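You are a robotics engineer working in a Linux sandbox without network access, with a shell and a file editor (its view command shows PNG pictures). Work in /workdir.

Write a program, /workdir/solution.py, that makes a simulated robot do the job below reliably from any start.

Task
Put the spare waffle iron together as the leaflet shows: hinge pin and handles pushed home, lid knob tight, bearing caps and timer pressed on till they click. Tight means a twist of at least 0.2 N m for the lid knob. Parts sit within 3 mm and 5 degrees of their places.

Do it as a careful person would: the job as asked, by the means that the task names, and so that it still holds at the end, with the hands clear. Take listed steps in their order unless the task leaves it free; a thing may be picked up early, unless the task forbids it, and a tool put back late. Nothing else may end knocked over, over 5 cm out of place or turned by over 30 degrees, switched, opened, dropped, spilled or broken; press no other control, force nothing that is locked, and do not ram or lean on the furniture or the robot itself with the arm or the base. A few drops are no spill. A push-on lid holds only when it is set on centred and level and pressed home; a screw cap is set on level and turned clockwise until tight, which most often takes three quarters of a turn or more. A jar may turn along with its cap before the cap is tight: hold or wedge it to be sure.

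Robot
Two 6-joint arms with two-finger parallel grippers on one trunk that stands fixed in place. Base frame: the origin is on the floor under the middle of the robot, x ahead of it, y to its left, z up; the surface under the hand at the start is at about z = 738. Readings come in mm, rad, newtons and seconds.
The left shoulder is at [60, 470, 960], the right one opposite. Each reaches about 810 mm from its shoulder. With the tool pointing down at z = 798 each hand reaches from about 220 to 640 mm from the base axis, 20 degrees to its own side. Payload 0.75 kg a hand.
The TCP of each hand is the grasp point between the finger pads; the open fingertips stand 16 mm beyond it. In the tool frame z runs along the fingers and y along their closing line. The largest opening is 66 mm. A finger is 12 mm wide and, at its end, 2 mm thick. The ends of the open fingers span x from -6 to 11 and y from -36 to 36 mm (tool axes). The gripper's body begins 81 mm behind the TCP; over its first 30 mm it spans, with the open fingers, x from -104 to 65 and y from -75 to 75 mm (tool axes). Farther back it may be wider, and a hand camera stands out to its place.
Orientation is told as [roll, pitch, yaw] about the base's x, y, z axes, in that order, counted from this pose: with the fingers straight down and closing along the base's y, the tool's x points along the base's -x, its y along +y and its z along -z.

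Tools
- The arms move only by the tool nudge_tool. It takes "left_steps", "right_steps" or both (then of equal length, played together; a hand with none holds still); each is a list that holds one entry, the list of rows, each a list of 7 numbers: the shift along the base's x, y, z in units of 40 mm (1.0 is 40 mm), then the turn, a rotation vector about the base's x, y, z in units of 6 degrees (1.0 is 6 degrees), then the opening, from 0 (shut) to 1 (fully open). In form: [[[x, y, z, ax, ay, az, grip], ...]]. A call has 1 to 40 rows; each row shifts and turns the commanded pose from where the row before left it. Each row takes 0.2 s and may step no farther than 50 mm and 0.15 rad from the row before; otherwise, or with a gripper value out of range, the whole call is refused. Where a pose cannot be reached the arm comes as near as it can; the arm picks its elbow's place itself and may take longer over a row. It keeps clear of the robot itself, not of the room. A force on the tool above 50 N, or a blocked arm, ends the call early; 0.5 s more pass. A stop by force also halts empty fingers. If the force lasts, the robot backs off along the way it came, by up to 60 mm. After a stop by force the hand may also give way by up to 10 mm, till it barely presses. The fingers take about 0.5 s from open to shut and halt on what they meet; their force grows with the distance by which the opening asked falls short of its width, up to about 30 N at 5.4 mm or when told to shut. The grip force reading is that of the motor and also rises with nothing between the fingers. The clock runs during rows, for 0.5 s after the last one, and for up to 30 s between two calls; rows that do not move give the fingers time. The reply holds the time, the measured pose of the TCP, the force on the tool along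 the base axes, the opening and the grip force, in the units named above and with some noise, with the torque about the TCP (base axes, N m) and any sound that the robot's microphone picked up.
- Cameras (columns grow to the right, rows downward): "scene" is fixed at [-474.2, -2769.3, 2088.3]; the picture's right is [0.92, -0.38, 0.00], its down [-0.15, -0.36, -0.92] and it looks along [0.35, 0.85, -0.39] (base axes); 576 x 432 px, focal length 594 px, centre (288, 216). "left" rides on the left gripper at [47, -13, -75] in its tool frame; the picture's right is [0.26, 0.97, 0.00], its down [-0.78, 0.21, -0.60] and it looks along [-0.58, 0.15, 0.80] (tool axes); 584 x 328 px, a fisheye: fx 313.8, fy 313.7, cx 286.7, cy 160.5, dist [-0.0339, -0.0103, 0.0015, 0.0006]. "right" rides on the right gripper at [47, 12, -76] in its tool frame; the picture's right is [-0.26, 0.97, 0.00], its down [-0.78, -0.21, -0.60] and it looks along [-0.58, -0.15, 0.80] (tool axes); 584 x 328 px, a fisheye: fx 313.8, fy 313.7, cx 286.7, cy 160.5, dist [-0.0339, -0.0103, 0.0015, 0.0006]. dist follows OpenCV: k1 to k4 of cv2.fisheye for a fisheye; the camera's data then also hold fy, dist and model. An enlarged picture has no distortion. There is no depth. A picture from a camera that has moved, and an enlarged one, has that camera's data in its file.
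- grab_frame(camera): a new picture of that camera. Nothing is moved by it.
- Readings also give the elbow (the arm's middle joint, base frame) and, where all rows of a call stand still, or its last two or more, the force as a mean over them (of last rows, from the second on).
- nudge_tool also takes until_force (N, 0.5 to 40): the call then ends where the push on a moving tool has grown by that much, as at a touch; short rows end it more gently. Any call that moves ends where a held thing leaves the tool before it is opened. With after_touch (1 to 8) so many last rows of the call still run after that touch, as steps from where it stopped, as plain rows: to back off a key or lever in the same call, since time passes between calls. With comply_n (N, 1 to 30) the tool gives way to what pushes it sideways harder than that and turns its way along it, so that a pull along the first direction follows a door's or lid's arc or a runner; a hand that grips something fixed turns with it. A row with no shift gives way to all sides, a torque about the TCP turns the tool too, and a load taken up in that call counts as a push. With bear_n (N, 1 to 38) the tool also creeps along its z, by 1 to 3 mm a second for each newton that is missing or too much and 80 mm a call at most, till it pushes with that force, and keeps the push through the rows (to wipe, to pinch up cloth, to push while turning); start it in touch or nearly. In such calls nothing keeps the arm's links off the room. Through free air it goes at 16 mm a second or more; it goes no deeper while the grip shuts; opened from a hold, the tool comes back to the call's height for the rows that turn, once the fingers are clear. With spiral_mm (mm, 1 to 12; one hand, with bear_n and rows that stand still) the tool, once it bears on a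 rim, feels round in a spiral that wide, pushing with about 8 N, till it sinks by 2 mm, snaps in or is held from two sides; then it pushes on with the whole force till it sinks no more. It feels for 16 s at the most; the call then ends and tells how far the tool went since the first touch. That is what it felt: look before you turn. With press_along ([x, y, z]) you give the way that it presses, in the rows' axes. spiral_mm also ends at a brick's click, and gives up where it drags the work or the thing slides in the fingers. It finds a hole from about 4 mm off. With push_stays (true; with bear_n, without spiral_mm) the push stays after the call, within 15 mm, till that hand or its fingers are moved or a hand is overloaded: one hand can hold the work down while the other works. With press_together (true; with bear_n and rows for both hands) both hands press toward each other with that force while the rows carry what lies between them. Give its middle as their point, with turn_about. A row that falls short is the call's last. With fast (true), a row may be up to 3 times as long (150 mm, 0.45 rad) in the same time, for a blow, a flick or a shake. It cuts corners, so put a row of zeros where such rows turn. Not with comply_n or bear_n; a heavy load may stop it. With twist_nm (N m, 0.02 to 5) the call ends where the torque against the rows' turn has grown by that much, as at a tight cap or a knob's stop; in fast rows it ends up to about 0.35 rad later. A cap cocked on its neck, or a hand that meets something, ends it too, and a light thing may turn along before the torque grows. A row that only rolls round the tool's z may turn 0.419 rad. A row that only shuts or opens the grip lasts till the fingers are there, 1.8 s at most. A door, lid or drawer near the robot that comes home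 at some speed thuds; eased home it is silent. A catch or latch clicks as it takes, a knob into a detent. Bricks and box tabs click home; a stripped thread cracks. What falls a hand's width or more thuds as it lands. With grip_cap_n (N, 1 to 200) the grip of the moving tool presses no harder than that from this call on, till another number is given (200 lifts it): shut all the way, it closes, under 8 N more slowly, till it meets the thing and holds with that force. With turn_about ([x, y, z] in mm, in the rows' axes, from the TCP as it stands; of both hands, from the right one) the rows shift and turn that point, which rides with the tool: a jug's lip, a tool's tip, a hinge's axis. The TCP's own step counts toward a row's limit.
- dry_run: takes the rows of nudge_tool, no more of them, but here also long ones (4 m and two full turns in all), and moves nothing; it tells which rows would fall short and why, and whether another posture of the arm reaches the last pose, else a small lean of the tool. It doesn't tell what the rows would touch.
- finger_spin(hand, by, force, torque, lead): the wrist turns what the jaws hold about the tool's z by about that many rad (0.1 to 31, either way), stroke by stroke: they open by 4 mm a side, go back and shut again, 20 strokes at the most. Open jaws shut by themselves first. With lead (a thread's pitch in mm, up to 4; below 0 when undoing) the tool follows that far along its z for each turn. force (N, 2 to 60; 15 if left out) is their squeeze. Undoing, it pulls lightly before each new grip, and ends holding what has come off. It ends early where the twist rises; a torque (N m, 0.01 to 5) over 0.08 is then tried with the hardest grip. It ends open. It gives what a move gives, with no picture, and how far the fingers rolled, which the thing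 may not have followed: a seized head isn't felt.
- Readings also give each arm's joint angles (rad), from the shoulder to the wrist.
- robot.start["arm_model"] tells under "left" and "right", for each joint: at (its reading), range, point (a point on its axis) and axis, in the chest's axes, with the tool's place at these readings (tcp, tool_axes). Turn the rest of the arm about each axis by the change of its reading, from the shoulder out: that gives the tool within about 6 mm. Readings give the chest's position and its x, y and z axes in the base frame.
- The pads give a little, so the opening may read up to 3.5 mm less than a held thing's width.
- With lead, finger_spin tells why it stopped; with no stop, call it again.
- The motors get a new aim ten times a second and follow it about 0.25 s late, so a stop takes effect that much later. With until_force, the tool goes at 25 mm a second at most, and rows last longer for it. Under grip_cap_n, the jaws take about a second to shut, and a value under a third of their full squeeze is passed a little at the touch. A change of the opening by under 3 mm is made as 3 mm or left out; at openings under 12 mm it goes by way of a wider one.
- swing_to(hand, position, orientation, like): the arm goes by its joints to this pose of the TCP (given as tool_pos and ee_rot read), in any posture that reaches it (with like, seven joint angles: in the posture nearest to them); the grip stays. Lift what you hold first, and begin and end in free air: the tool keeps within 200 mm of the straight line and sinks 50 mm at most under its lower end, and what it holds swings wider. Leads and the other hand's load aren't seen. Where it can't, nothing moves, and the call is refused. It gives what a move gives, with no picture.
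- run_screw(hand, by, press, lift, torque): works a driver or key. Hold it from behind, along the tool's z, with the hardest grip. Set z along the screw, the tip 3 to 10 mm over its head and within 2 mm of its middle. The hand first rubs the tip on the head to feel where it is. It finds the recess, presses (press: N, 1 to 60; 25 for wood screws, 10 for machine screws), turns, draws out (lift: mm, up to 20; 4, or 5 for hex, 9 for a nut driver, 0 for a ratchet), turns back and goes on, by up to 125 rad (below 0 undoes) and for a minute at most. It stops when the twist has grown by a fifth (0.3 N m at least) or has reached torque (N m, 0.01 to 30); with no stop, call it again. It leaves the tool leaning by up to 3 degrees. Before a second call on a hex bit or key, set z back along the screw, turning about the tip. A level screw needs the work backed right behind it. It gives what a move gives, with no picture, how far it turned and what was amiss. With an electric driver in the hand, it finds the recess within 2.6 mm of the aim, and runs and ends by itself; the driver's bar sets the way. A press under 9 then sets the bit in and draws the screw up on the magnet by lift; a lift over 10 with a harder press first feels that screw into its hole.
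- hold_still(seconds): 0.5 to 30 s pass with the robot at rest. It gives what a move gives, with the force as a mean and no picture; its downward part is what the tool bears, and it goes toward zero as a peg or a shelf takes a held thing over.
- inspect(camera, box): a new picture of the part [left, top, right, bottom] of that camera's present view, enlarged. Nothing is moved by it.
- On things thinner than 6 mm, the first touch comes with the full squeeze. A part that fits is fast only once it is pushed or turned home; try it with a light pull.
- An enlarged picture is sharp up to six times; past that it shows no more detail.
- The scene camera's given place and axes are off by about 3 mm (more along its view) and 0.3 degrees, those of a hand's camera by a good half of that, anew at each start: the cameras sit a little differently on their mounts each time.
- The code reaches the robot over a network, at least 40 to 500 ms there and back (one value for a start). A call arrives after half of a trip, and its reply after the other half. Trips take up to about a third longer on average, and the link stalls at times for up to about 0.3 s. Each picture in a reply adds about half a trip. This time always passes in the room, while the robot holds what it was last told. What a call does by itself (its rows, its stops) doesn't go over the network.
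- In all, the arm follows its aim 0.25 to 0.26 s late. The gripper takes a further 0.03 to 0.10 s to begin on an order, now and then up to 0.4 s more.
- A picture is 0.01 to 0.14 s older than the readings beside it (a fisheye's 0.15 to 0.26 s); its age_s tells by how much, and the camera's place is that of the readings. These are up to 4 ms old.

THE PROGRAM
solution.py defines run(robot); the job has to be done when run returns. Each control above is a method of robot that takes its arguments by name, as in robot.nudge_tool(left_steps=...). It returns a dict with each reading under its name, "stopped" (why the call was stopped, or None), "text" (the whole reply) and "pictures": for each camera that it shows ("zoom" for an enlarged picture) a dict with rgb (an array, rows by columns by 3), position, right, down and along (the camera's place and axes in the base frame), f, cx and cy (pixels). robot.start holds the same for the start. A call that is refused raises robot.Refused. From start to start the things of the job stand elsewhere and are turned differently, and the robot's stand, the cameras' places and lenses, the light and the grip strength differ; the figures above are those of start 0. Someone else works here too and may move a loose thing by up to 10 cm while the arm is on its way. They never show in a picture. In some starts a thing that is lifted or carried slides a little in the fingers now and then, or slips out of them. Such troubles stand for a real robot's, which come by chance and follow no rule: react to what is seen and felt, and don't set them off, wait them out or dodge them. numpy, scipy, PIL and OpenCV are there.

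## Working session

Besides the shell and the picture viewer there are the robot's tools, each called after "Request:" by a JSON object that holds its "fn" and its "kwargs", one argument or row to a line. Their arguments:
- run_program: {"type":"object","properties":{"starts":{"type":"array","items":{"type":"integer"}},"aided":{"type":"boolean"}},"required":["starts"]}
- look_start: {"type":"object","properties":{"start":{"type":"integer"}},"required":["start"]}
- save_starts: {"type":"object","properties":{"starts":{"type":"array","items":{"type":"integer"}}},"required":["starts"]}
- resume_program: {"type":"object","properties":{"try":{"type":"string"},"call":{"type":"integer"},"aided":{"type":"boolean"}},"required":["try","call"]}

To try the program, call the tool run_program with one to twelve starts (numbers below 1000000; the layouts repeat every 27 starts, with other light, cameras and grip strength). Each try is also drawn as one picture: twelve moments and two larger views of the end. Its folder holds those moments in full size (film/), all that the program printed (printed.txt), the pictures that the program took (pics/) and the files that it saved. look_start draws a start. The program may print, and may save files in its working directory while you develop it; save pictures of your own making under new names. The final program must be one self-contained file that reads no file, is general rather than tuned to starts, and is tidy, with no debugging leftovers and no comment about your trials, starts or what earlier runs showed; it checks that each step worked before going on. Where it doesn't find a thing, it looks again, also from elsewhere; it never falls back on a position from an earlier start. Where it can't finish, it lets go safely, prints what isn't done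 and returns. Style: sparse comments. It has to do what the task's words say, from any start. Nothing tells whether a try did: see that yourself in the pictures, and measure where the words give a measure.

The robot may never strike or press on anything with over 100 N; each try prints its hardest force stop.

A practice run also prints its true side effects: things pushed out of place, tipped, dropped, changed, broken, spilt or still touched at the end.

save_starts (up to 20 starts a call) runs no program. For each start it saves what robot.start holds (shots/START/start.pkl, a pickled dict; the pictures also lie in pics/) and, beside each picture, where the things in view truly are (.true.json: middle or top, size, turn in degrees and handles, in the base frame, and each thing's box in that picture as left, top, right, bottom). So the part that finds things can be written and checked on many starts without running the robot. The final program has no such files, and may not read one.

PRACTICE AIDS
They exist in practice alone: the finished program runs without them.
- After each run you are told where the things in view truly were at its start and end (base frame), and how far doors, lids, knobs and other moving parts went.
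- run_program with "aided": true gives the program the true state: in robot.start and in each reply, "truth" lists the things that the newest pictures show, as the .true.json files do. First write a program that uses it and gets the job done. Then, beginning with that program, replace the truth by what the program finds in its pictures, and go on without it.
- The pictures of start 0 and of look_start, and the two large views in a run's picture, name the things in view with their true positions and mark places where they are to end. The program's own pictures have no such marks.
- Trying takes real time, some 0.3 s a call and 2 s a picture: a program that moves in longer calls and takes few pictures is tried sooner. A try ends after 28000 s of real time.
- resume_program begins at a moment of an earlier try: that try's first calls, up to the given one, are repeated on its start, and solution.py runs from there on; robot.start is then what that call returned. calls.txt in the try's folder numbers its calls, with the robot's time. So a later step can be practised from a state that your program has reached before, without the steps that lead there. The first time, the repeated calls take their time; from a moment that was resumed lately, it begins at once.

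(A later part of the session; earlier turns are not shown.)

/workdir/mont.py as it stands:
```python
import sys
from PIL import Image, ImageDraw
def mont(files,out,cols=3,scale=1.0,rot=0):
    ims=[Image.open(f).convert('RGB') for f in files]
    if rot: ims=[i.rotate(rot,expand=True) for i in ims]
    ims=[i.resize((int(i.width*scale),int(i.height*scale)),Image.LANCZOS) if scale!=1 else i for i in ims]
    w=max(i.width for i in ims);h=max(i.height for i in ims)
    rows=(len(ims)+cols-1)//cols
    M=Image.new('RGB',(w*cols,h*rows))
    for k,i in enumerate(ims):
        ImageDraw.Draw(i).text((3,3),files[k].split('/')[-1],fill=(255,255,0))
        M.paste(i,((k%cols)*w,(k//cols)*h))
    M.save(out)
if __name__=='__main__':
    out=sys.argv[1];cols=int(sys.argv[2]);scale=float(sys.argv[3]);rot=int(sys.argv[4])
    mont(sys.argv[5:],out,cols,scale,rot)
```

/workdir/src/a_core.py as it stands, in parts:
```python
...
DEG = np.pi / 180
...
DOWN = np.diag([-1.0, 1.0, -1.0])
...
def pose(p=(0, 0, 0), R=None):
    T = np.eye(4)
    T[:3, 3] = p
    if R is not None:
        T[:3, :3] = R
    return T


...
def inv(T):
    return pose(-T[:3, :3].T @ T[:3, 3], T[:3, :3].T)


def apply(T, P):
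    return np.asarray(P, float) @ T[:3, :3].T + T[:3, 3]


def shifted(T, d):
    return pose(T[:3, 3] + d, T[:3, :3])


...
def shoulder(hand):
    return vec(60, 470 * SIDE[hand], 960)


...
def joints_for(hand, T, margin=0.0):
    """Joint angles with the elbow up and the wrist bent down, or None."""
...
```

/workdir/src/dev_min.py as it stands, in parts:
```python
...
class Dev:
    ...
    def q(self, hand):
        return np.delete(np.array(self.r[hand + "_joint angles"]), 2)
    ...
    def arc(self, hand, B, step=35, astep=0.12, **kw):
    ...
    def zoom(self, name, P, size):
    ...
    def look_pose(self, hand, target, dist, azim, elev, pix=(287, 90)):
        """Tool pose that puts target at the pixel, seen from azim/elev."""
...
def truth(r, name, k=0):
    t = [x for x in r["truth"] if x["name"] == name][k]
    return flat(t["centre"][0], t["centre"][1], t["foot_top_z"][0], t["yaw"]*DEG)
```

View /workdir/tmp/a.png

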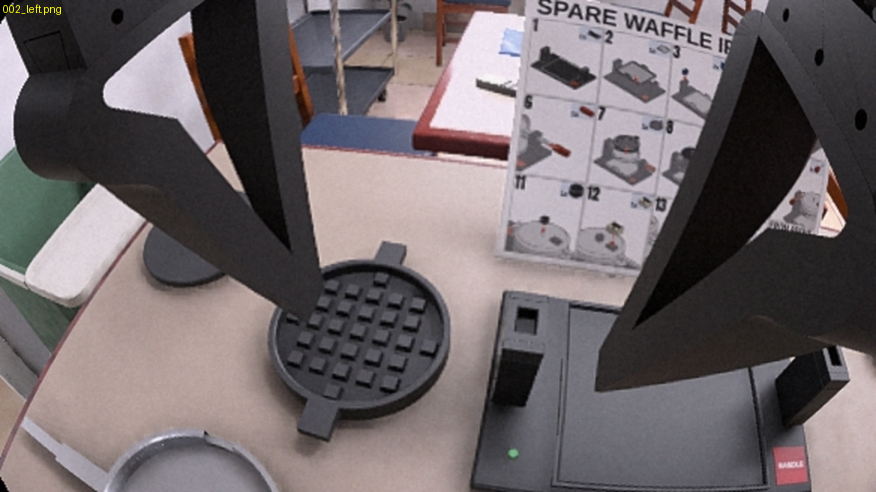

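```bash
cd /workdir; rm -f tmp/*.png; P=runs/005_start1/pics; python3 mont.py tmp/a.png 3 1 180 $P/005_zoom.png $P/010_zoom.png $P/015_zoom.png $P/006_zoom.png $P/011_zoom.png $P/017_zoom.png $P/007_zoom.png $P/012_zoom.png $P/018_zoom.png
```

```text
(no output)
```

View /workdir/tmp/a.png

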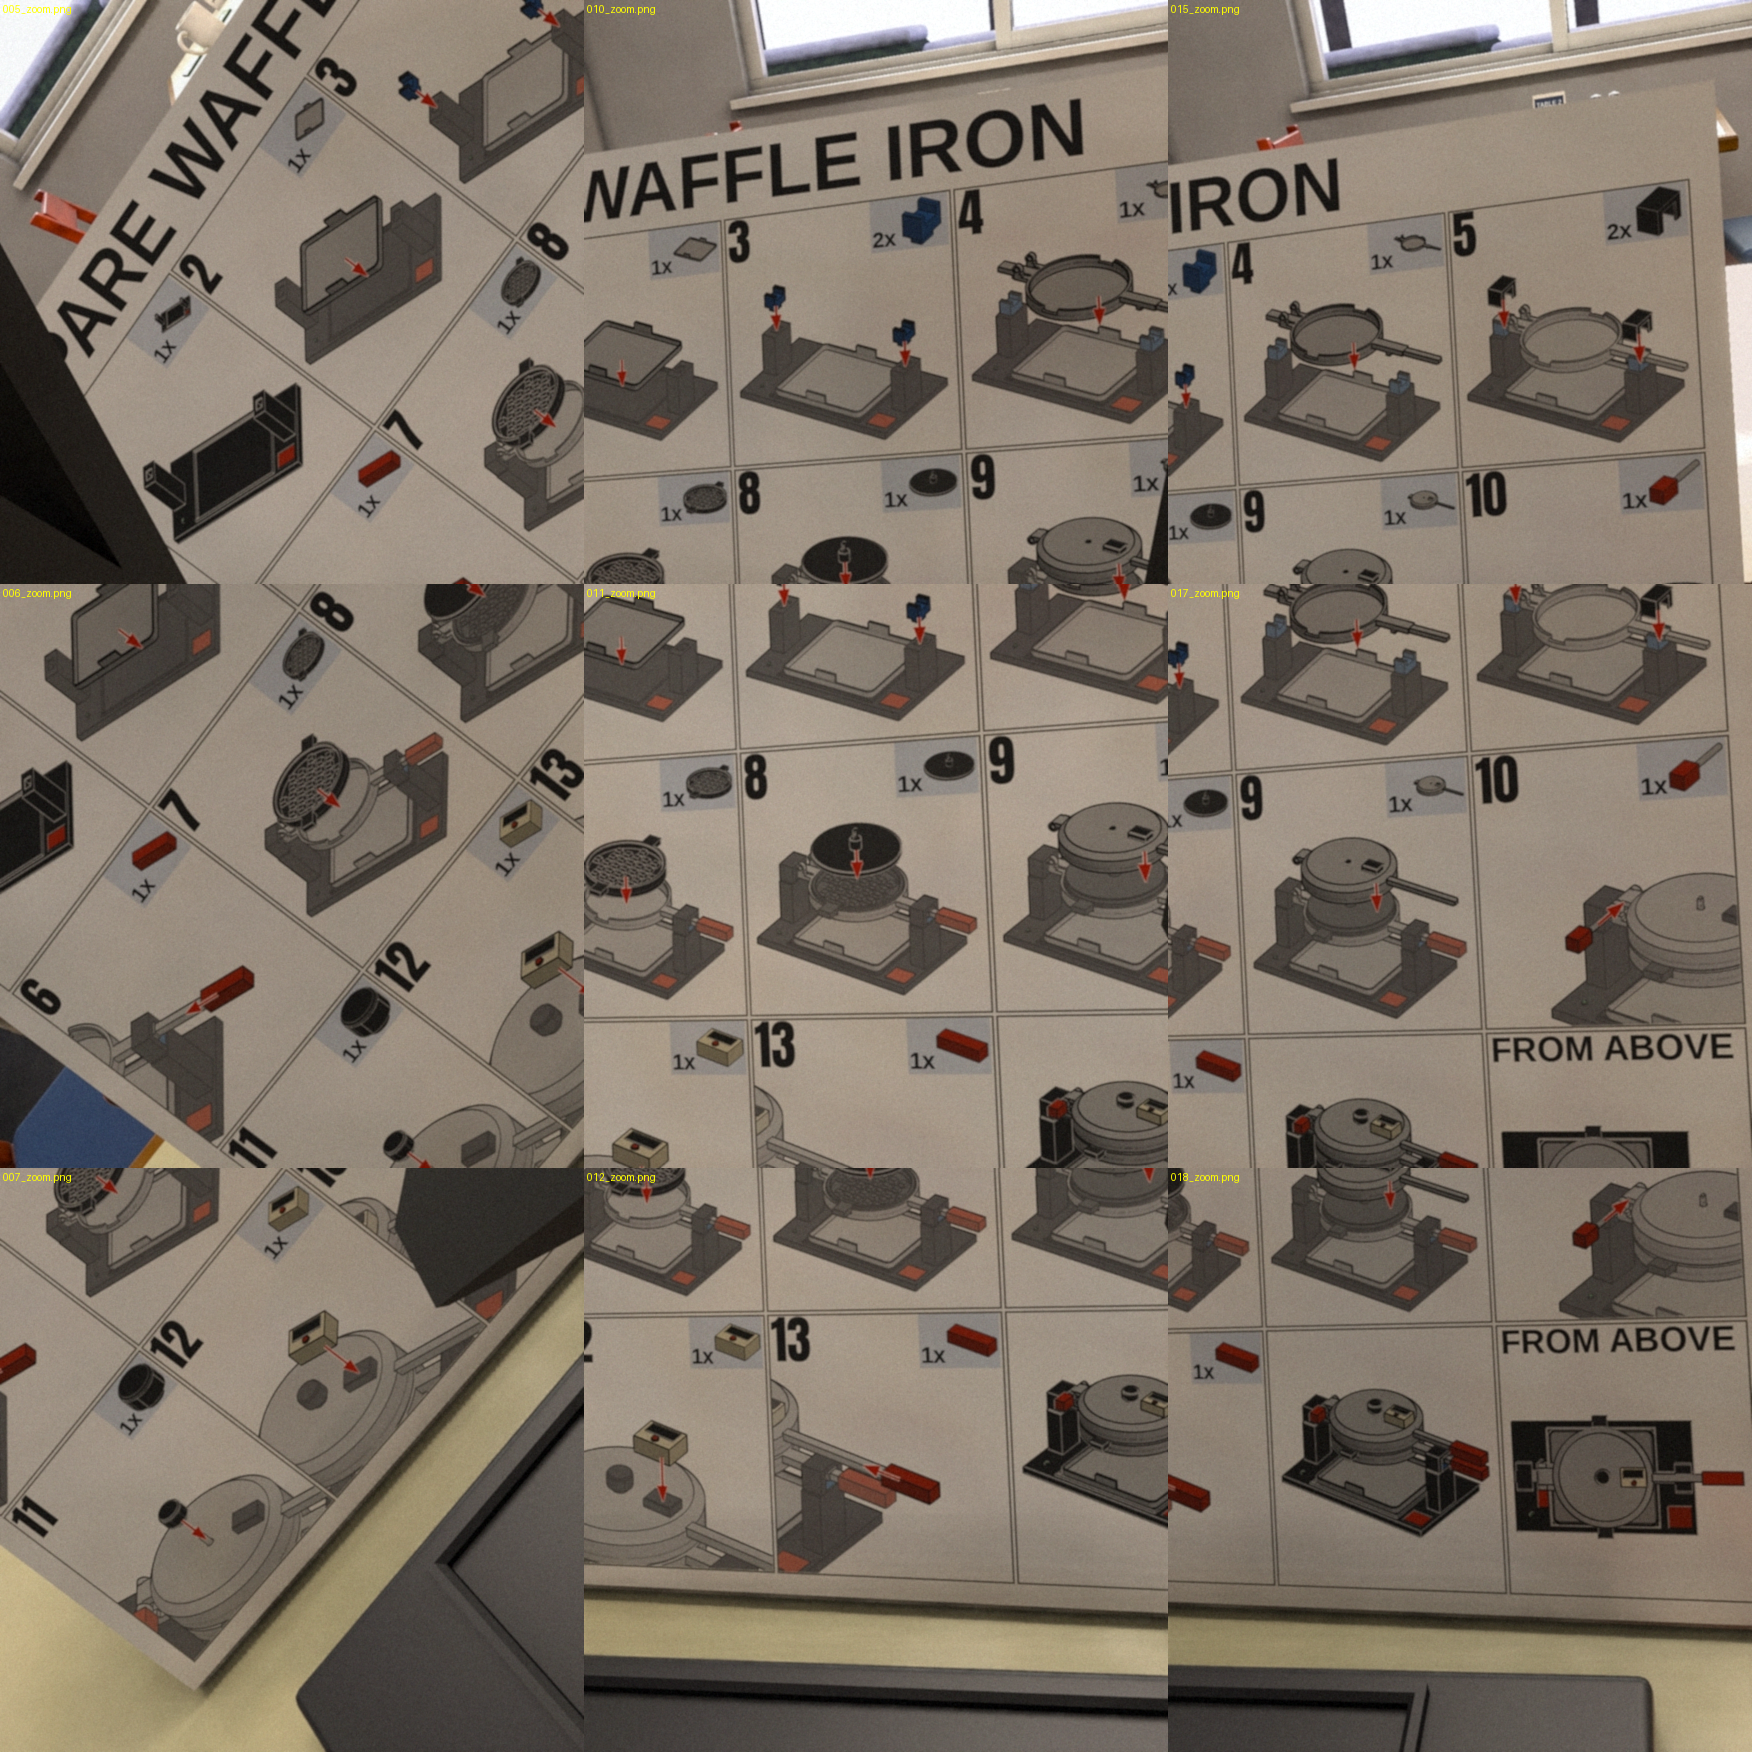

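```bash
cd /workdir; rm -f tmp/*.png; python3 mont.py tmp/a.png 4 0.75 0 $(for s in 1 2 3 4 5 6 7 8 9 10 11 27; do echo shots/$s/pics/000_scene.png; done); python3 -c "
import json
for s in list(range(29))+[54]:
    c=json.load(open(f'shots/{s}/pics/000_scene.json'));l=json.load(open(f'shots/{s}/pics/000_left.json'));print(s,c['position'],c['along'],c['f'],l['f'],l['cx'],l['cy'],l['dist'],l['position'])
"
```

```text
0 [-474.2, -2769.3, 2088.3] [0.3499, 0.8509, -0.3919] 593.5 313.8 286.7 160.5 [-0.0339, -0.0103, 0.0015, 0.0006] [287.5, 101.0, 1124.3]
1 [52.0, 1158.8, 1334.0] [0.3532, -0.853, -0.3843] 593.5 313.8 286.7 160.5 [-0.0339, -0.0103, 0.0015, 0.0006] [284.7, 107.9, 1071.7]
2 [-1545.3, 1030.6, 1908.2] [0.818, -0.4243, -0.3884] 593.5 313.8 286.7 160.5 [-0.0339, -0.0103, 0.0015, 0.0006] [236.7, 39.1, 1118.0]
3 [-371.1, 768.9, 2254.0] [0.4549, -0.4493, -0.7689] 593.5 313.8 286.7 160.5 [-0.0339, -0.0103, 0.0015, 0.0006] [303.6, 19.0, 1076.2]
4 [-16.4, 1158.9, 1253.8] [0.4301, -0.8603, -0.2737] 593.5 313.8 286.7 160.5 [-0.0339, -0.0103, 0.0015, 0.0006] [233.8, 55.6, 1151.0]
5 [-1405.0, 762.1, 1547.9] [0.8826, -0.3726, -0.2865] 593.5 313.8 286.7 160.5 [-0.0339, -0.0103, 0.0015, 0.0006] [300.7, 46.1, 1074.8]
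6 [-140.9, 973.9, 2140.8] [0.3478, -0.5639, -0.749] 593.5 313.8 286.7 160.5 [-0.0339, -0.0103, 0.0015, 0.0006] [233.8, 52.0, 1148.1]
7 [-791.9, -2518.7, 2223.7] [0.4525, 0.7781, -0.4357] 593.5 313.8 286.7 160.5 [-0.0339, -0.0103, 0.0015, 0.0006] [284.4, 108.4, 1066.2]
8 [-148.2, 861.1, 2271.1] [0.3629, -0.4467, -0.8178] 593.5 313.8 286.7 160.5 [-0.0339, -0.0103, 0.0015, 0.0006] [300.5, 48.9, 1112.3]
9 [-1402.5, 860.7, 1753.6] [0.8409, -0.3743, -0.3908] 593.5 313.8 286.7 160.5 [-0.0339, -0.0103, 0.0015, 0.0006] [291.2, 87.5, 1113.9]
10 [19.4, 1267.2, 1336.7] [0.3754, -0.8546, -0.3588] 593.5 313.8 286.7 160.5 [-0.0339, -0.0103, 0.0015, 0.0006] [288.6, 95.8, 1066.8]
11 [-133.3, -12.8, 1499.0] [0.6018, -0.1048, -0.7917] 287.4 313.8 286.7 160.5 [-0.0339, -0.0103, 0.0015, 0.0006] [271.8, 139.8, 1110.0]
12 [-131.9, 1.4, 1499.5] [0.6164, 0.0111, -0.7873] 228.0 313.8 286.7 160.5 [-0.0339, -0.0103, 0.0015, 0.0006] [289.1, 95.1, 1075.9]
13 [-638.8, 1406.9, 1581.7] [0.5712, -0.7423, -0.3504] 593.5 313.8 286.7 160.5 [-0.0339, -0.0103, 0.0015, 0.0006] [237.0, 39.7, 1117.2]
14 [-136.4, 1.6, 1493.9] [0.5537, 0.0125, -0.8326] 284.0 313.8 286.7 160.5 [-0.0339, -0.0103, 0.0015, 0.0006] [300.0, 48.1, 1085.0]
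15 [-217.9, 1901.8, 1670.0] [0.3273, -0.8746, -0.3578] 593.5 313.8 286.7 160.5 [-0.0339, -0.0103, 0.0015, 0.0006] [304.7, 10.8, 1077.2]
16 [-738.8, 798.4, 2253.7] [0.5954, -0.4033, -0.6948] 593.5 313.8 286.7 160.5 [-0.0339, -0.0103, 0.0015, 0.0006] [299.0, 57.1, 1075.9]
17 [-117.4, 1076.2, 1360.4] [0.456, -0.8076, -0.3739] 593.5 313.8 286.7 160.5 [-0.0339, -0.0103, 0.0015, 0.0006] [304.3, 16.8, 1069.7]
18 [-896.8, 841.0, 2028.7] [0.6879, -0.4448, -0.5735] 593.5 313.8 286.7 160.5 [-0.0339, -0.0103, 0.0015, 0.0006] [295.2, 71.8, 1062.4]
19 [-81.5, 1283.8, 1939.1] [0.3422, -0.7212, -0.6023] 593.5 313.8 286.7 160.5 [-0.0339, -0.0103, 0.0015, 0.0006] [236.7, 39.3, 1151.0]
20 [-158.5, 2066.3, 1513.6] [0.2938, -0.9131, -0.2828] 593.5 313.8 286.7 160.5 [-0.0339, -0.0103, 0.0015, 0.0006] [288.9, 96.5, 1119.9]
21 [-271.9, 912.9, 2156.3] [0.4092, -0.5245, -0.7467] 593.5 313.8 286.7 160.5 [-0.0339, -0.0103, 0.0015, 0.0006] [300.1, 46.5, 1065.2]
22 [-825.2, -2652.3, 2094.7] [0.4564, 0.7929, -0.4037] 593.5 313.8 286.7 160.5 [-0.0339, -0.0103, 0.0015, 0.0006] [235.3, 48.0, 1131.1]
23 [41.7, 1216.1, 1311.7] [0.338, -0.8809, -0.3314] 593.5 313.8 286.7 160.5 [-0.0339, -0.0103, 0.0015, 0.0006] [232.9, 57.6, 1131.6]
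24 [-131.5, 1.3, 1500.0] [0.6214, 0.0098, -0.7834] 292.4 313.8 286.7 160.5 [-0.0339, -0.0103, 0.0015, 0.0006] [231.8, 64.8, 1132.1]
25 [-772.7, -2923.6, 1718.8] [0.4529, 0.8511, -0.2657] 593.5 313.8 286.7 160.5 [-0.0339, -0.0103, 0.0015, 0.0006] [239.6, 21.1, 1126.5]
26 [-719.6, 723.3, 2144.1] [0.6127, -0.4231, -0.6675] 593.5 313.8 286.7 160.5 [-0.0339, -0.0103, 0.0015, 0.0006] [304.5, 9.7, 1070.3]
27 [-138.6, 18.9, 1494.2] [0.5381, 0.1481, -0.8298] 243.1 313.8 286.7 160.5 [-0.0339, -0.0103, 0.0015, 0.0006] [273.7, 136.5, 1088.5]
28 [-450.7, 731.4, 2264.6] [0.4957, -0.3811, -0.7804] 593.5 313.8 286.7 160.5 [-0.0339, -0.0103, 0.0015, 0.0006] [290.8, 89.4, 1071.7]
54 [-727.7, 717.4, 2224.0] [0.6244, -0.3459, -0.7003] 593.5 313.8 286.7 160.5 [-0.0339, -0.0103, 0.0015, 0.0006] [294.7, 75.5, 1066.7]
```

View /workdir/tmp/a.png

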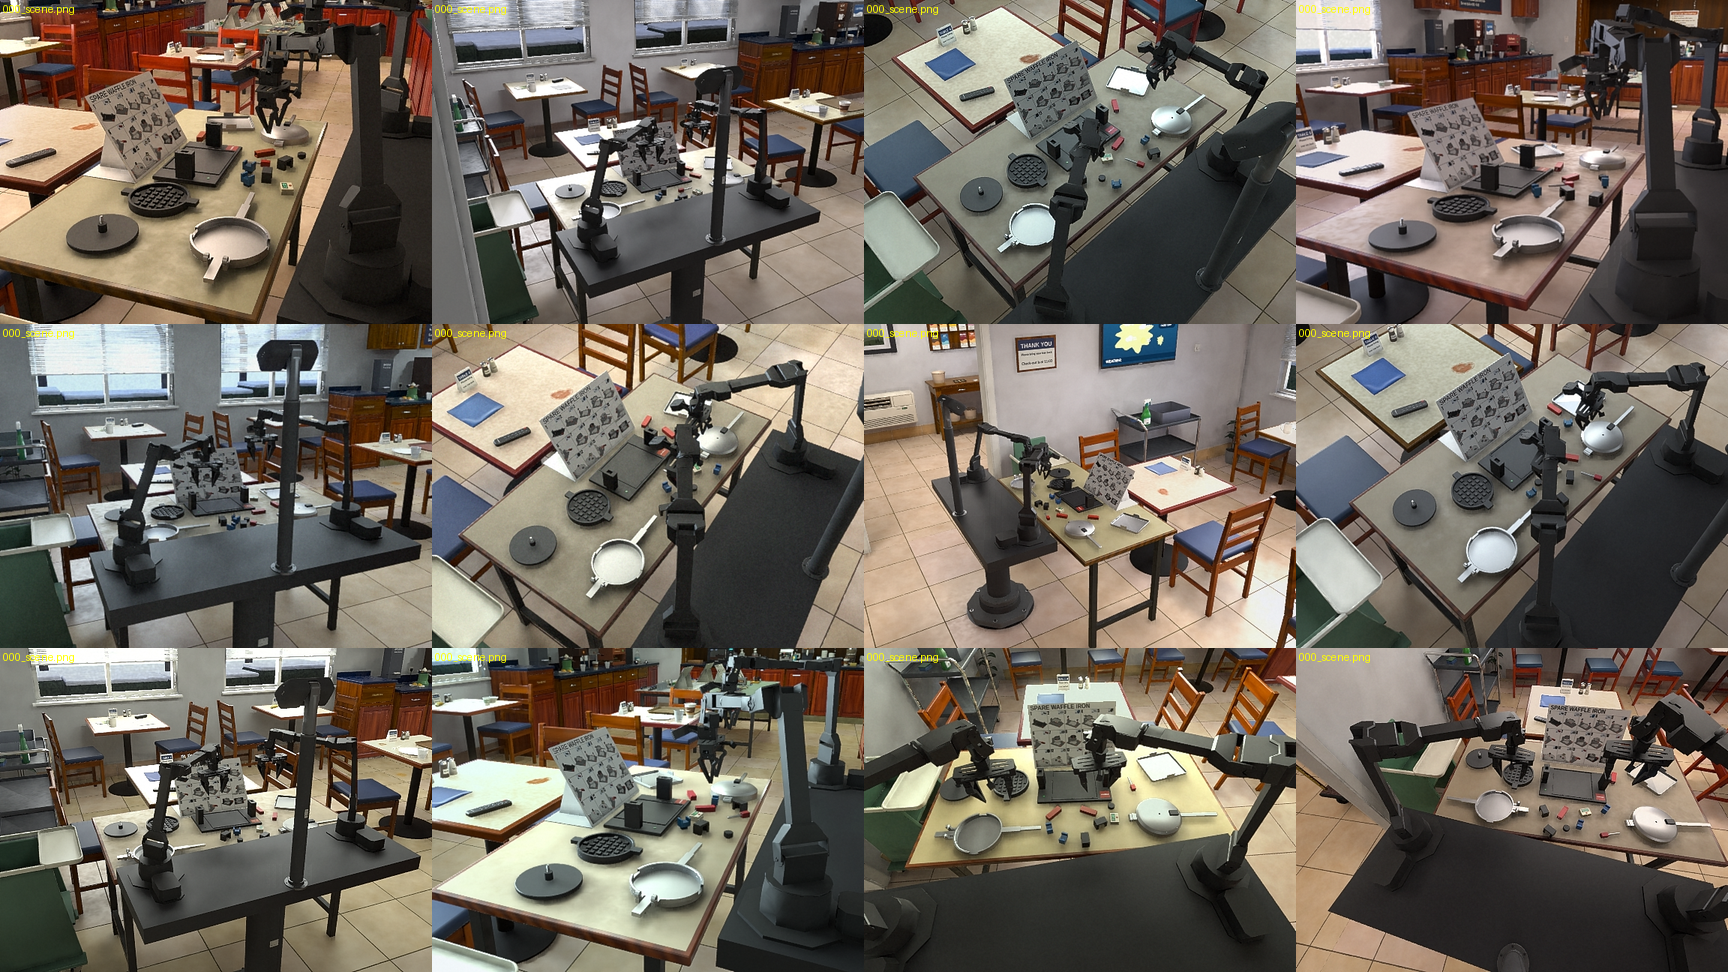

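```bash
cd /workdir; rm -f tmp/*.png; python3 -c "
import cv2,numpy as np
for s in list(range(29)):
    o=''
    for h in ('left','right','scene'):
        g=cv2.imread(f'shots/{s}/pics/000_{h}.png',0).astype(np.float32)
        a=np.percentile(np.hypot(cv2.Sobel(g,-1,1,0),cv2.Sobel(g,-1,0,1)),99.5)/np.percentile(np.hypot(*[cv2.Sobel(cv2.GaussianBlur(g,(0,0),2),-1,i,1-i) for i in (0,1)]),99.5)
        n=np.median(np.abs(g-cv2.blur(g,(3,3))))
        o+=' %s sharp %.2f noise %.2f mean %3d |'%(h,a,n,g.mean())
    print(s,o)
"; python3 mont.py tmp/a.png 4 0.75 180 $(for s in 2 3 4 5 6 7 8 9 10 11 12 13 14 15 16 17 18 19 20 21; do echo shots/$s/pics/000_right.png; done)
```

```text
0  left sharp 2.37 noise 1.33 mean 114 | right sharp 1.72 noise 1.11 mean 127 | scene sharp 2.82 noise 2.00 mean 124 |
1  left sharp 1.78 noise 1.33 mean 112 | right sharp 1.81 noise 1.44 mean 111 | scene sharp 2.85 noise 1.89 mean  92 |
2  left sharp 2.06 noise 0.78 mean 121 | right sharp 1.91 noise 1.22 mean 108 | scene sharp 2.81 noise 1.33 mean 102 |
3  left sharp 2.08 noise 1.33 mean  89 | right sharp 2.40 noise 0.78 mean 115 | scene sharp 3.22 noise 1.33 mean  97 |
4  left sharp 2.46 noise 1.33 mean 123 | right sharp 2.18 noise 0.89 mean 110 | scene sharp 2.60 noise 1.11 mean  95 |
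5  left sharp 1.94 noise 0.56 mean 108 | right sharp 2.50 noise 0.67 mean 121 | scene sharp 2.72 noise 1.89 mean 101 |
6  left sharp 2.01 noise 0.56 mean 108 | right sharp 2.47 noise 1.44 mean 115 | scene sharp 2.68 noise 1.89 mean 121 |
7  left sharp 2.28 noise 0.67 mean  97 | right sharp 2.28 noise 0.89 mean 107 | scene sharp 2.90 noise 1.11 mean 137 |
8  left sharp 1.92 noise 0.67 mean 100 | right sharp 1.82 noise 0.89 mean 108 | scene sharp 2.89 noise 1.00 mean 101 |
9  left sharp 2.07 noise 0.67 mean 134 | right sharp 2.09 noise 0.78 mean 132 | scene sharp 3.18 noise 1.22 mean 103 |
10  left sharp 2.36 noise 0.67 mean 131 | right sharp 2.08 noise 0.78 mean 155 | scene sharp 2.71 noise 1.22 mean 107 |
11  left sharp 1.72 noise 0.56 mean 125 | right sharp 1.78 noise 0.89 mean 117 | scene sharp 2.70 noise 1.11 mean  94 |
12  left sharp 1.73 noise 1.22 mean  96 | right sharp 2.30 noise 0.67 mean 106 | scene sharp 3.13 noise 1.11 mean  94 |
13  left sharp 2.13 noise 1.22 mean 109 | right sharp 2.14 noise 0.89 mean 120 | scene sharp 3.23 noise 2.56 mean 109 |
14  left sharp 1.93 noise 0.67 mean 115 | right sharp 2.18 noise 0.67 mean 118 | scene sharp 2.67 noise 1.56 mean  92 |
15  left sharp 1.93 noise 0.89 mean 123 | right sharp 1.80 noise 1.11 mean 124 | scene sharp 2.87 noise 1.78 mean  96 |
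16  left sharp 2.68 noise 0.67 mean 106 | right sharp 2.25 noise 1.56 mean 134 | scene sharp 2.56 noise 1.00 mean 109 |
17  left sharp 2.04 noise 1.00 mean  97 | right sharp 2.46 noise 1.33 mean  97 | scene sharp 2.55 noise 1.44 mean  89 |
18  left sharp 1.96 noise 0.56 mean 108 | right sharp 2.00 noise 1.44 mean 113 | scene sharp 2.59 noise 1.11 mean 108 |
19  left sharp 2.37 noise 1.11 mean 108 | right sharp 2.20 noise 1.22 mean 115 | scene sharp 2.71 noise 0.89 mean 112 |
20  left sharp 2.33 noise 1.44 mean 104 | right sharp 2.11 noise 1.44 mean 117 | scene sharp 3.29 noise 2.56 mean  95 |
21  left sharp 2.01 noise 1.11 mean 129 | right sharp 1.83 noise 1.00 mean 122 | scene sharp 3.11 noise 1.00 mean 102 |
22  left sharp 1.90 noise 0.78 mean 133 | right sharp 2.19 noise 0.56 mean 136 | scene sharp 2.91 noise 1.00 mean 104 |
23  left sharp 1.79 noise 0.67 mean 132 | right sharp 2.49 noise 1.44 mean 152 | scene sharp 3.19 noise 1.56 mean 103 |
24  left sharp 1.75 noise 0.56 mean  93 | right sharp 2.05 noise 1.44 mean 102 | scene sharp 2.66 noise 1.22 mean  84 |
25  left sharp 2.28 noise 0.56 mean  96 | right sharp 1.98 noise 0.89 mean 138 | scene sharp 2.99 noise 1.00 mean 127 |
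26  left sharp 2.23 noise 0.67 mean 102 | right sharp 1.94 noise 0.78 mean 118 | scene sharp 3.12 noise 1.22 mean 104 |
27  left sharp 2.47 noise 0.56 mean 119 | right sharp 1.87 noise 1.11 mean 113 | scene sharp 3.10 noise 1.00 mean  89 |
28  left sharp 1.84 noise 1.00 mean 105 | right sharp 2.09 noise 1.00 mean 107 | scene sharp 2.94 noise 1.00 mean  91 |
```

View /workdir/tmp/a.png

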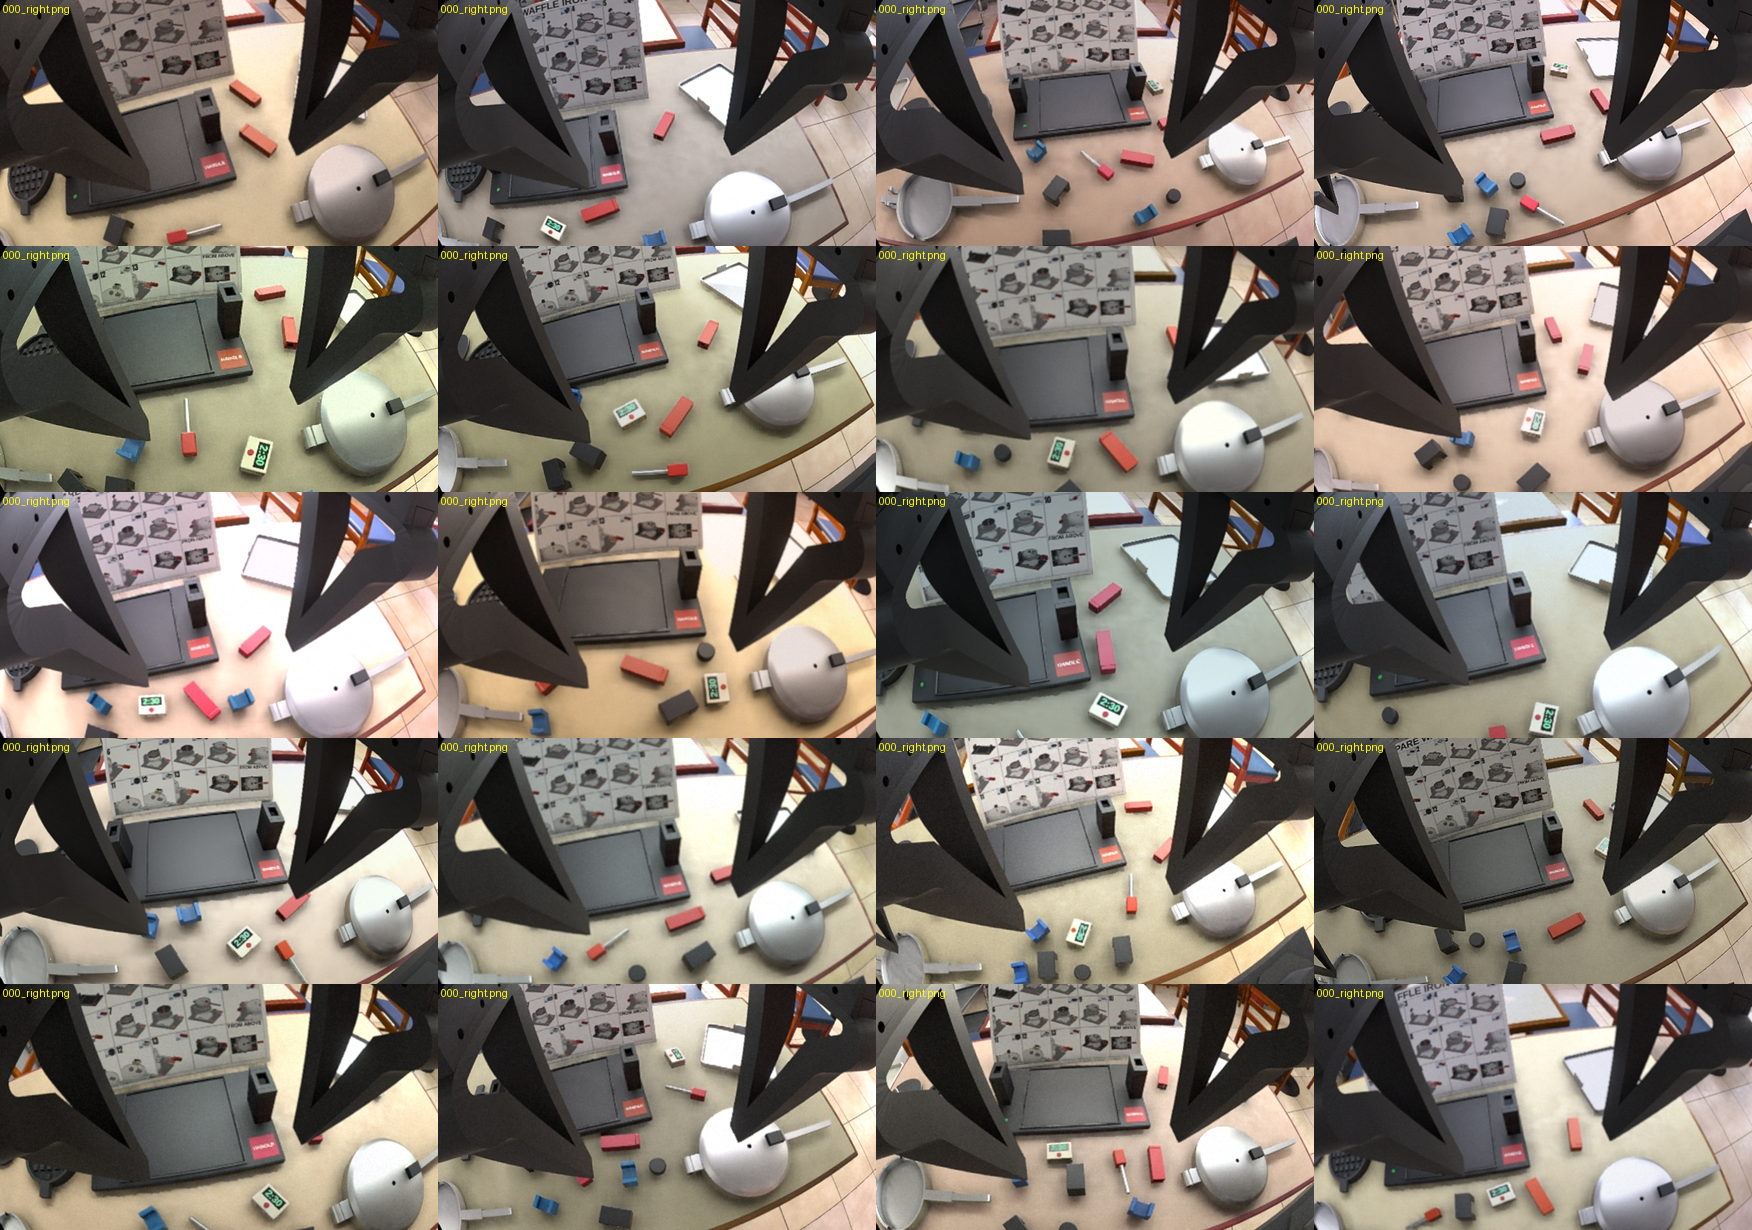

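```bash
cd /workdir; cat > exp2.py <<'EOF'

def run(robot):
    d = Dev(robot)
    r0 = robot.start
    F = truth(r0, "waffle iron frame"); zt = F[2,3]
    LOG = []
    def survey(hand, name, k, feats, views, dist):
        T0 = truth(r0, name, k)
        C = apply(T0, feats[0][0])
        w = C - shoulder(hand); az0 = np.arctan2(w[1], w[0])
        for da, el in views:
            for dd in (dist, dist+30, dist+60, dist+100, dist+150):
                T = d.look_pose(hand, C, dd, az0+da*DEG, el*DEG, pix=(287, 120))
                if T is None: continue
                pl = apply(inv(F), T[:3,3])
                if T[2,3] < zt + (150 if abs(pl[0])<200 and abs(pl[1])<90 else 90) or (abs(pl[0])<260 and pl[1] > 60): T=None; continue
                break
            if T is None:
                print("skip", name, da, el); continue
            for A in (d.cmd[hand], T):
                if A[2,3] < zt+170:
                    U = shifted(A, (0,0,zt+170-A[2,3]))
                    if joints_for(hand, U) is not None: d.arc(hand, U)
            d.arc(hand, T)
            robot.hold_still(seconds=0.5)
            for j,(f, size) in enumerate(feats):
                z = d.zoom(hand, apply(T0, f), size)
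                if z: LOG.append(dict(name=name, k=k, j=j, hand=hand, q=d.q(hand), pic=z["pictures"]["zoom"], T=T0, view=(da,el), truth=z["truth"]))
    d.arc("left", pose((300, 330, 1030), DOWN))
    V = [(0,80),(-50,42),(50,42)]
    survey("right", "bearing block", 0, [((0,0,20), 95)], V, 190)
    survey("right", "bearing cap", 0, [((0,0,20), 100)], V, 190)
    survey("right", "iron handle", 0, [((0,0,10), 120)], V, 190)
    survey("right", "hinge pin", 0, [((0,0,10), 130)], V, 190)
    survey("right", "lid knob", 0, [((0,0,10), 80)], V, 190)
    survey("right", "clip-on timer", 0, [((0,0,10), 100)], V, 190)
    survey("right", "waffle iron frame", 0, [((135,0,90), 130), ((100,0,20), 300)], [(0,70),(-30,45),(30,45)], 200)
    survey("right", "drip pan", 0, [((0,0,10), 290)], [(0,65),(-25,40),(25,40)], 280)
    survey("right", "iron lid", 0, [((-70,0,30), 280), ((-170,0,30), 110), ((120,0,30), 190)], V, 280)
    d.arc("right", pose((300, -400, 1030), DOWN))
    survey("left", "iron housing", 0, [((-40,0,30), 300), ((-170,0,30), 130), ((130,0,20), 200)], V, 290)
    survey("left", "eared waffle grid", 0, [((0,0,20), 280)], [(0,70),(-30,40),(30,40)], 280)
    survey("left", "bossed waffle grid", 0, [((0,0,20), 240), ((0,0,40), 90)], [(0,70),(-20,30)], 250)
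    pickle.dump(LOG, open("log.pkl", "wb"))
EOF
cat src/a_core.py src/dev_min.py exp2.py > solution.py
```

```text
(no output)
```

Request:
{"fn": "run_program", "kwargs": {
  "starts": [7],
  "aided": true
}}

```text
start 7: the program ran to its end; ended at 279 s after 174 calls; force stops 0; side effects: none; picture: runs/006_start7/film.png
truly, at the start (base frame, mm): waffle iron frame middle [626.0, -63.0, 789.0], turned -88.0 degrees; drip pan middle [749.0, -523.0, 753.0], turned 115.0 degrees; bearing block middle [473.0, 48.0, 757.0], turned 44.0 degrees; bearing block middle [476.0, -40.0, 757.0], turned -113.0 degrees; iron housing middle [381.0, 319.0, 761.0], turned -92.0 degrees; eared waffle grid middle [633.0, 212.0, 749.0], turned -89.0 degrees; bossed waffle grid middle [725.0, 408.0, 766.0], turned 0.0 degrees; iron lid middle [421.0, -496.0, 760.0], turned -90.0 degrees; hinge pin middle [323.0, -167.0, 747.0], turned -9.0 degrees; iron handle middle [411.0, -219.0, 747.0], turned 132.0 degrees; iron handle middle [581.0, -342.0, 747.0], turned -41.0 degrees; bearing cap middle [345.0, 5.0, 755.0], turned -80.0 degrees; bearing cap middle [374.0, -58.0, 755.0], turned 144.0 degrees; lid knob middle [281.0, 52.0, 747.0], turned -7.0 degrees; clip-on timer middle [434.0, -140.0, 747.0], turned -72.0 degrees
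truly, at the end (base frame, mm): waffle iron frame middle [616.0, -92.0, 789.0], turned -88.0 degrees; drip pan middle [749.0, -523.0, 753.0], turned 115.0 degrees; bearing block middle [473.0, 48.0, 757.0], turned 44.0 degrees; bearing block middle [476.0, -40.0, 757.0], turned -113.0 degrees; iron housing middle [381.0, 319.0, 761.0], turned -92.0 degrees; eared waffle grid middle [633.0, 212.0, 749.0], turned -89.0 degrees; bossed waffle grid middle [725.0, 408.0, 766.0], turned 0.0 degrees; iron lid middle [421.0, -496.0, 760.0], turned -90.0 degrees; hinge pin middle [323.0, -167.0, 747.0], turned -9.0 degrees; iron handle middle [411.0, -219.0, 747.0], turned 132.0 degrees; iron handle middle [581.0, -342.0, 747.0], turned -41.0 degrees; bearing cap middle [345.0, 5.0, 755.0], turned -80.0 degrees; bearing cap middle [374.0, -58.0, 755.0], turned 144.0 degrees; lid knob middle [281.0, 52.0, 747.0], turned -7.0 degrees; clip-on timer middle [434.0, -140.0, 747.0], turned -72.0 degrees; high chair tray middle [798.0, 825.0, 666.0], turned to -0.0 degrees (shut 0.0, open 95.0)
truly, parts that move: high chair tray turns from 0 (shut) to 95 (open) degrees: -0 at the start, -0 to -0 on the way, -0 at the end
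  !! {'right hand out of reach, approached as far as the arm can': "row 2 (row 2: the arm would meet the robot's body; short by 9.0 mm and 0.0 rad)"}
  !! {'right hand out of reach, approached as far as the arm can': "row 2 (row 2: the arm would meet the robot's body; short by 13.0 mm and 0.0 rad)"}
  !! {'right hand out of reach, approached as far as the arm can': 'row 21 (row 21: the arm is stretched; short by 14.0 mm and 0.105 rad)'}
```

```bash
cd /workdir; rm -f tmp/*.png; ls runs/006_start7; cat > showlog.py <<'EOF'
import pickle,sys,numpy as np
from PIL import Image, ImageDraw
L=pickle.load(open(sys.argv[1],'rb'))
idx=[int(i) for i in sys.argv[4:]]
if not idx:
    for i,e in enumerate(L): print(i,e['name'],e['j'],e['view'],e['pic']['rgb'].shape,round(e['pic']['f']))
    sys.exit()
cols=int(sys.argv[2]);sc=float(sys.argv[3])
w=int(584*sc)
M=Image.new('RGB',(w*cols,w*((len(idx)+cols-1)//cols)))
for k,i in enumerate(idx):
    a=(255*(L[i]['pic']['rgb']/255.)**0.7).astype(np.uint8)
    im=Image.fromarray(a).rotate(180).resize((w,w),Image.LANCZOS)
    ImageDraw.Draw(im).text((3,3),str(i),fill=(255,255,0))
    M.paste(im,((k%cols)*w,(k//cols)*w))
M.save('tmp/a.png')
EOF
python3 showlog.py runs/006_start7/log.pkl | tr '\n' ';'; python3 showlog.py runs/006_start7/log.pkl 6 0.55 $(seq 0 17)
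```

```text
calls.txt
film
film.png
log.pkl
pics
printed.txt
solution.py
0 bearing block 0 (0, 80) (584, 584, 3) 1072;1 bearing block 0 (-50, 42) (584, 584, 3) 1074;2 bearing block 0 (50, 42) (584, 584, 3) 1033;3 bearing cap 0 (0, 80) (584, 584, 3) 981;4 bearing cap 0 (-50, 42) (584, 584, 3) 1031;5 bearing cap 0 (50, 42) (584, 584, 3) 1030;6 iron handle 0 (0, 80) (584, 584, 3) 842;7 iron handle 0 (-50, 42) (584, 584, 3) 987;8 iron handle 0 (50, 42) (584, 584, 3) 995;9 hinge pin 0 (0, 80) (584, 584, 3) 762;10 hinge pin 0 (-50, 42) (584, 584, 3) 928;11 hinge pin 0 (50, 42) (584, 584, 3) 923;12 lid knob 0 (0, 80) (584, 584, 3) 1275;13 lid knob 0 (-50, 42) (584, 584, 3) 1624;14 lid knob 0 (50, 42) (584, 584, 3) 1628;15 clip-on timer 0 (0, 80) (584, 584, 3) 1153;16 clip-on timer 0 (-50, 42) (584, 584, 3) 1276;17 clip-on timer 0 (50, 42) (584, 584, 3) 1279;18 waffle iron frame 0 (0, 70) (584, 584, 3) 878;19 waffle iron frame 1 (0, 70) (584, 584, 3) 449;20 waffle iron frame 0 (-30, 45) (584, 584, 3) 818;21 waffle iron frame 1 (-30, 45) (584, 584, 3) 386;22 waffle iron frame 0 (30, 45) (584, 584, 3) 849;23 waffle iron frame 1 (30, 45) (584, 584, 3) 436;24 drip pan 0 (0, 65) (584, 584, 3) 473;25 drip pan 0 (-25, 40) (584, 584, 3) 479;26 drip pan 0 (25, 40) (584, 584, 3) 466;27 iron lid 0 (0, 80) (584, 584, 3) 495;28 iron lid 1 (0, 80) (584, 584, 3) 1465;29 iron lid 2 (0, 80) (584, 584, 3) 468;30 iron lid 0 (-50, 42) (584, 584, 3) 516;31 iron lid 1 (-50, 42) (584, 584, 3) 1196;32 iron lid 2 (-50, 42) (584, 584, 3) 895;33 iron lid 0 (50, 42) (584, 584, 3) 471;34 iron lid 1 (50, 42) (584, 584, 3) 1757;35 iron lid 2 (50, 42) (584, 584, 3) 444;36 iron housing 0 (0, 80) (584, 584, 3) 453;37 iron housing 1 (0, 80) (584, 584, 3) 965;38 iron housing 2 (0, 80) (584, 584, 3) 716;39 iron housing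 0 (-50, 42) (584, 584, 3) 452;40 iron housing 1 (-50, 42) (584, 584, 3) 620;41 iron housing 2 (-50, 42) (584, 584, 3) 1101;42 iron housing 0 (50, 42) (584, 584, 3) 455;43 iron housing 1 (50, 42) (584, 584, 3) 1296;44 iron housing 2 (50, 42) (584, 584, 3) 424;45 eared waffle grid 0 (0, 70) (584, 584, 3) 466;46 eared waffle grid 0 (-30, 40) (584, 584, 3) 472;47 eared waffle grid 0 (30, 40) (584, 584, 3) 476;48 bossed waffle grid 0 (0, 70) (584, 584, 3) 487;49 bossed waffle grid 1 (0, 70) (584, 584, 3) 1407;50 bossed waffle grid 0 (-20, 30) (584, 584, 3) 497;51 bossed waffle grid 1 (-20, 30) (584, 584, 3) 1502;
```

View /workdir/tmp/a.png

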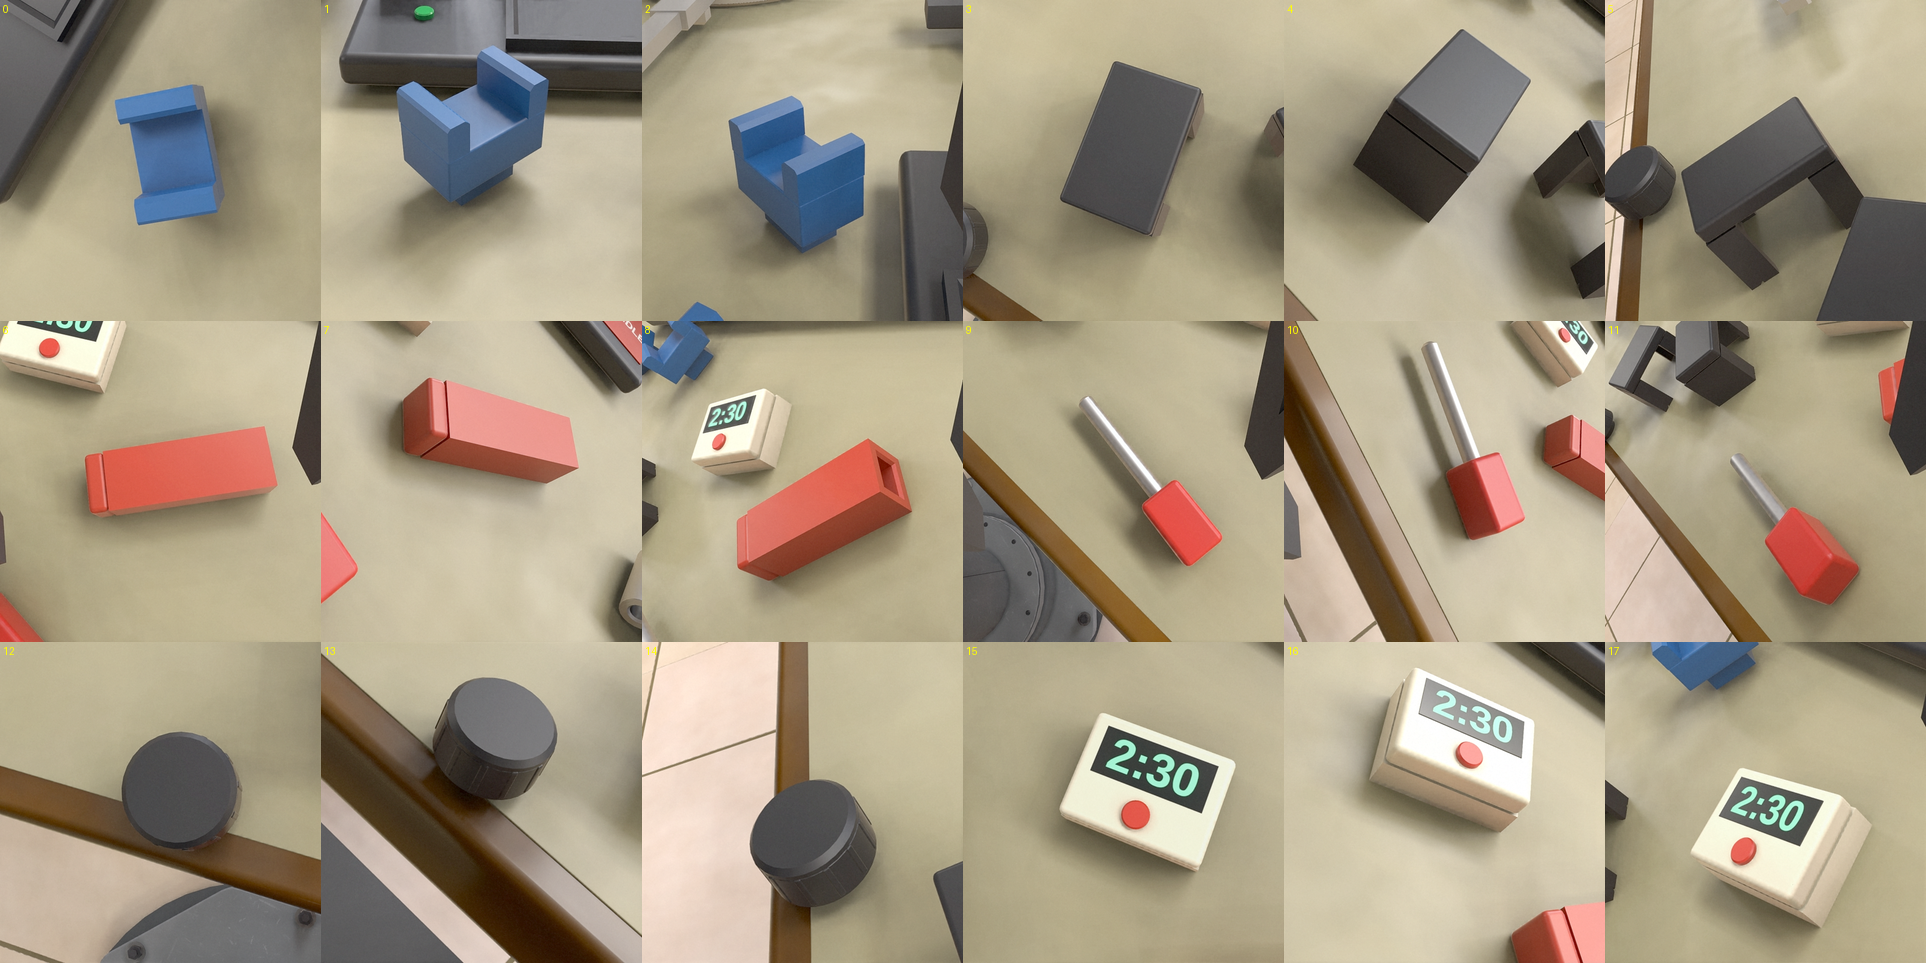

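```bash
cd /workdir; python3 showlog.py runs/006_start7/log.pkl 5 0.66 18 19 20 22 23 24 25 26 27 28 30 31 32 33 34; mv tmp/a.png tmp/b.png; python3 showlog.py runs/006_start7/log.pkl 5 0.66 36 37 38 39 40 41 42 43 45 46 47 48 49 50 51
```

```text
(no output)
```

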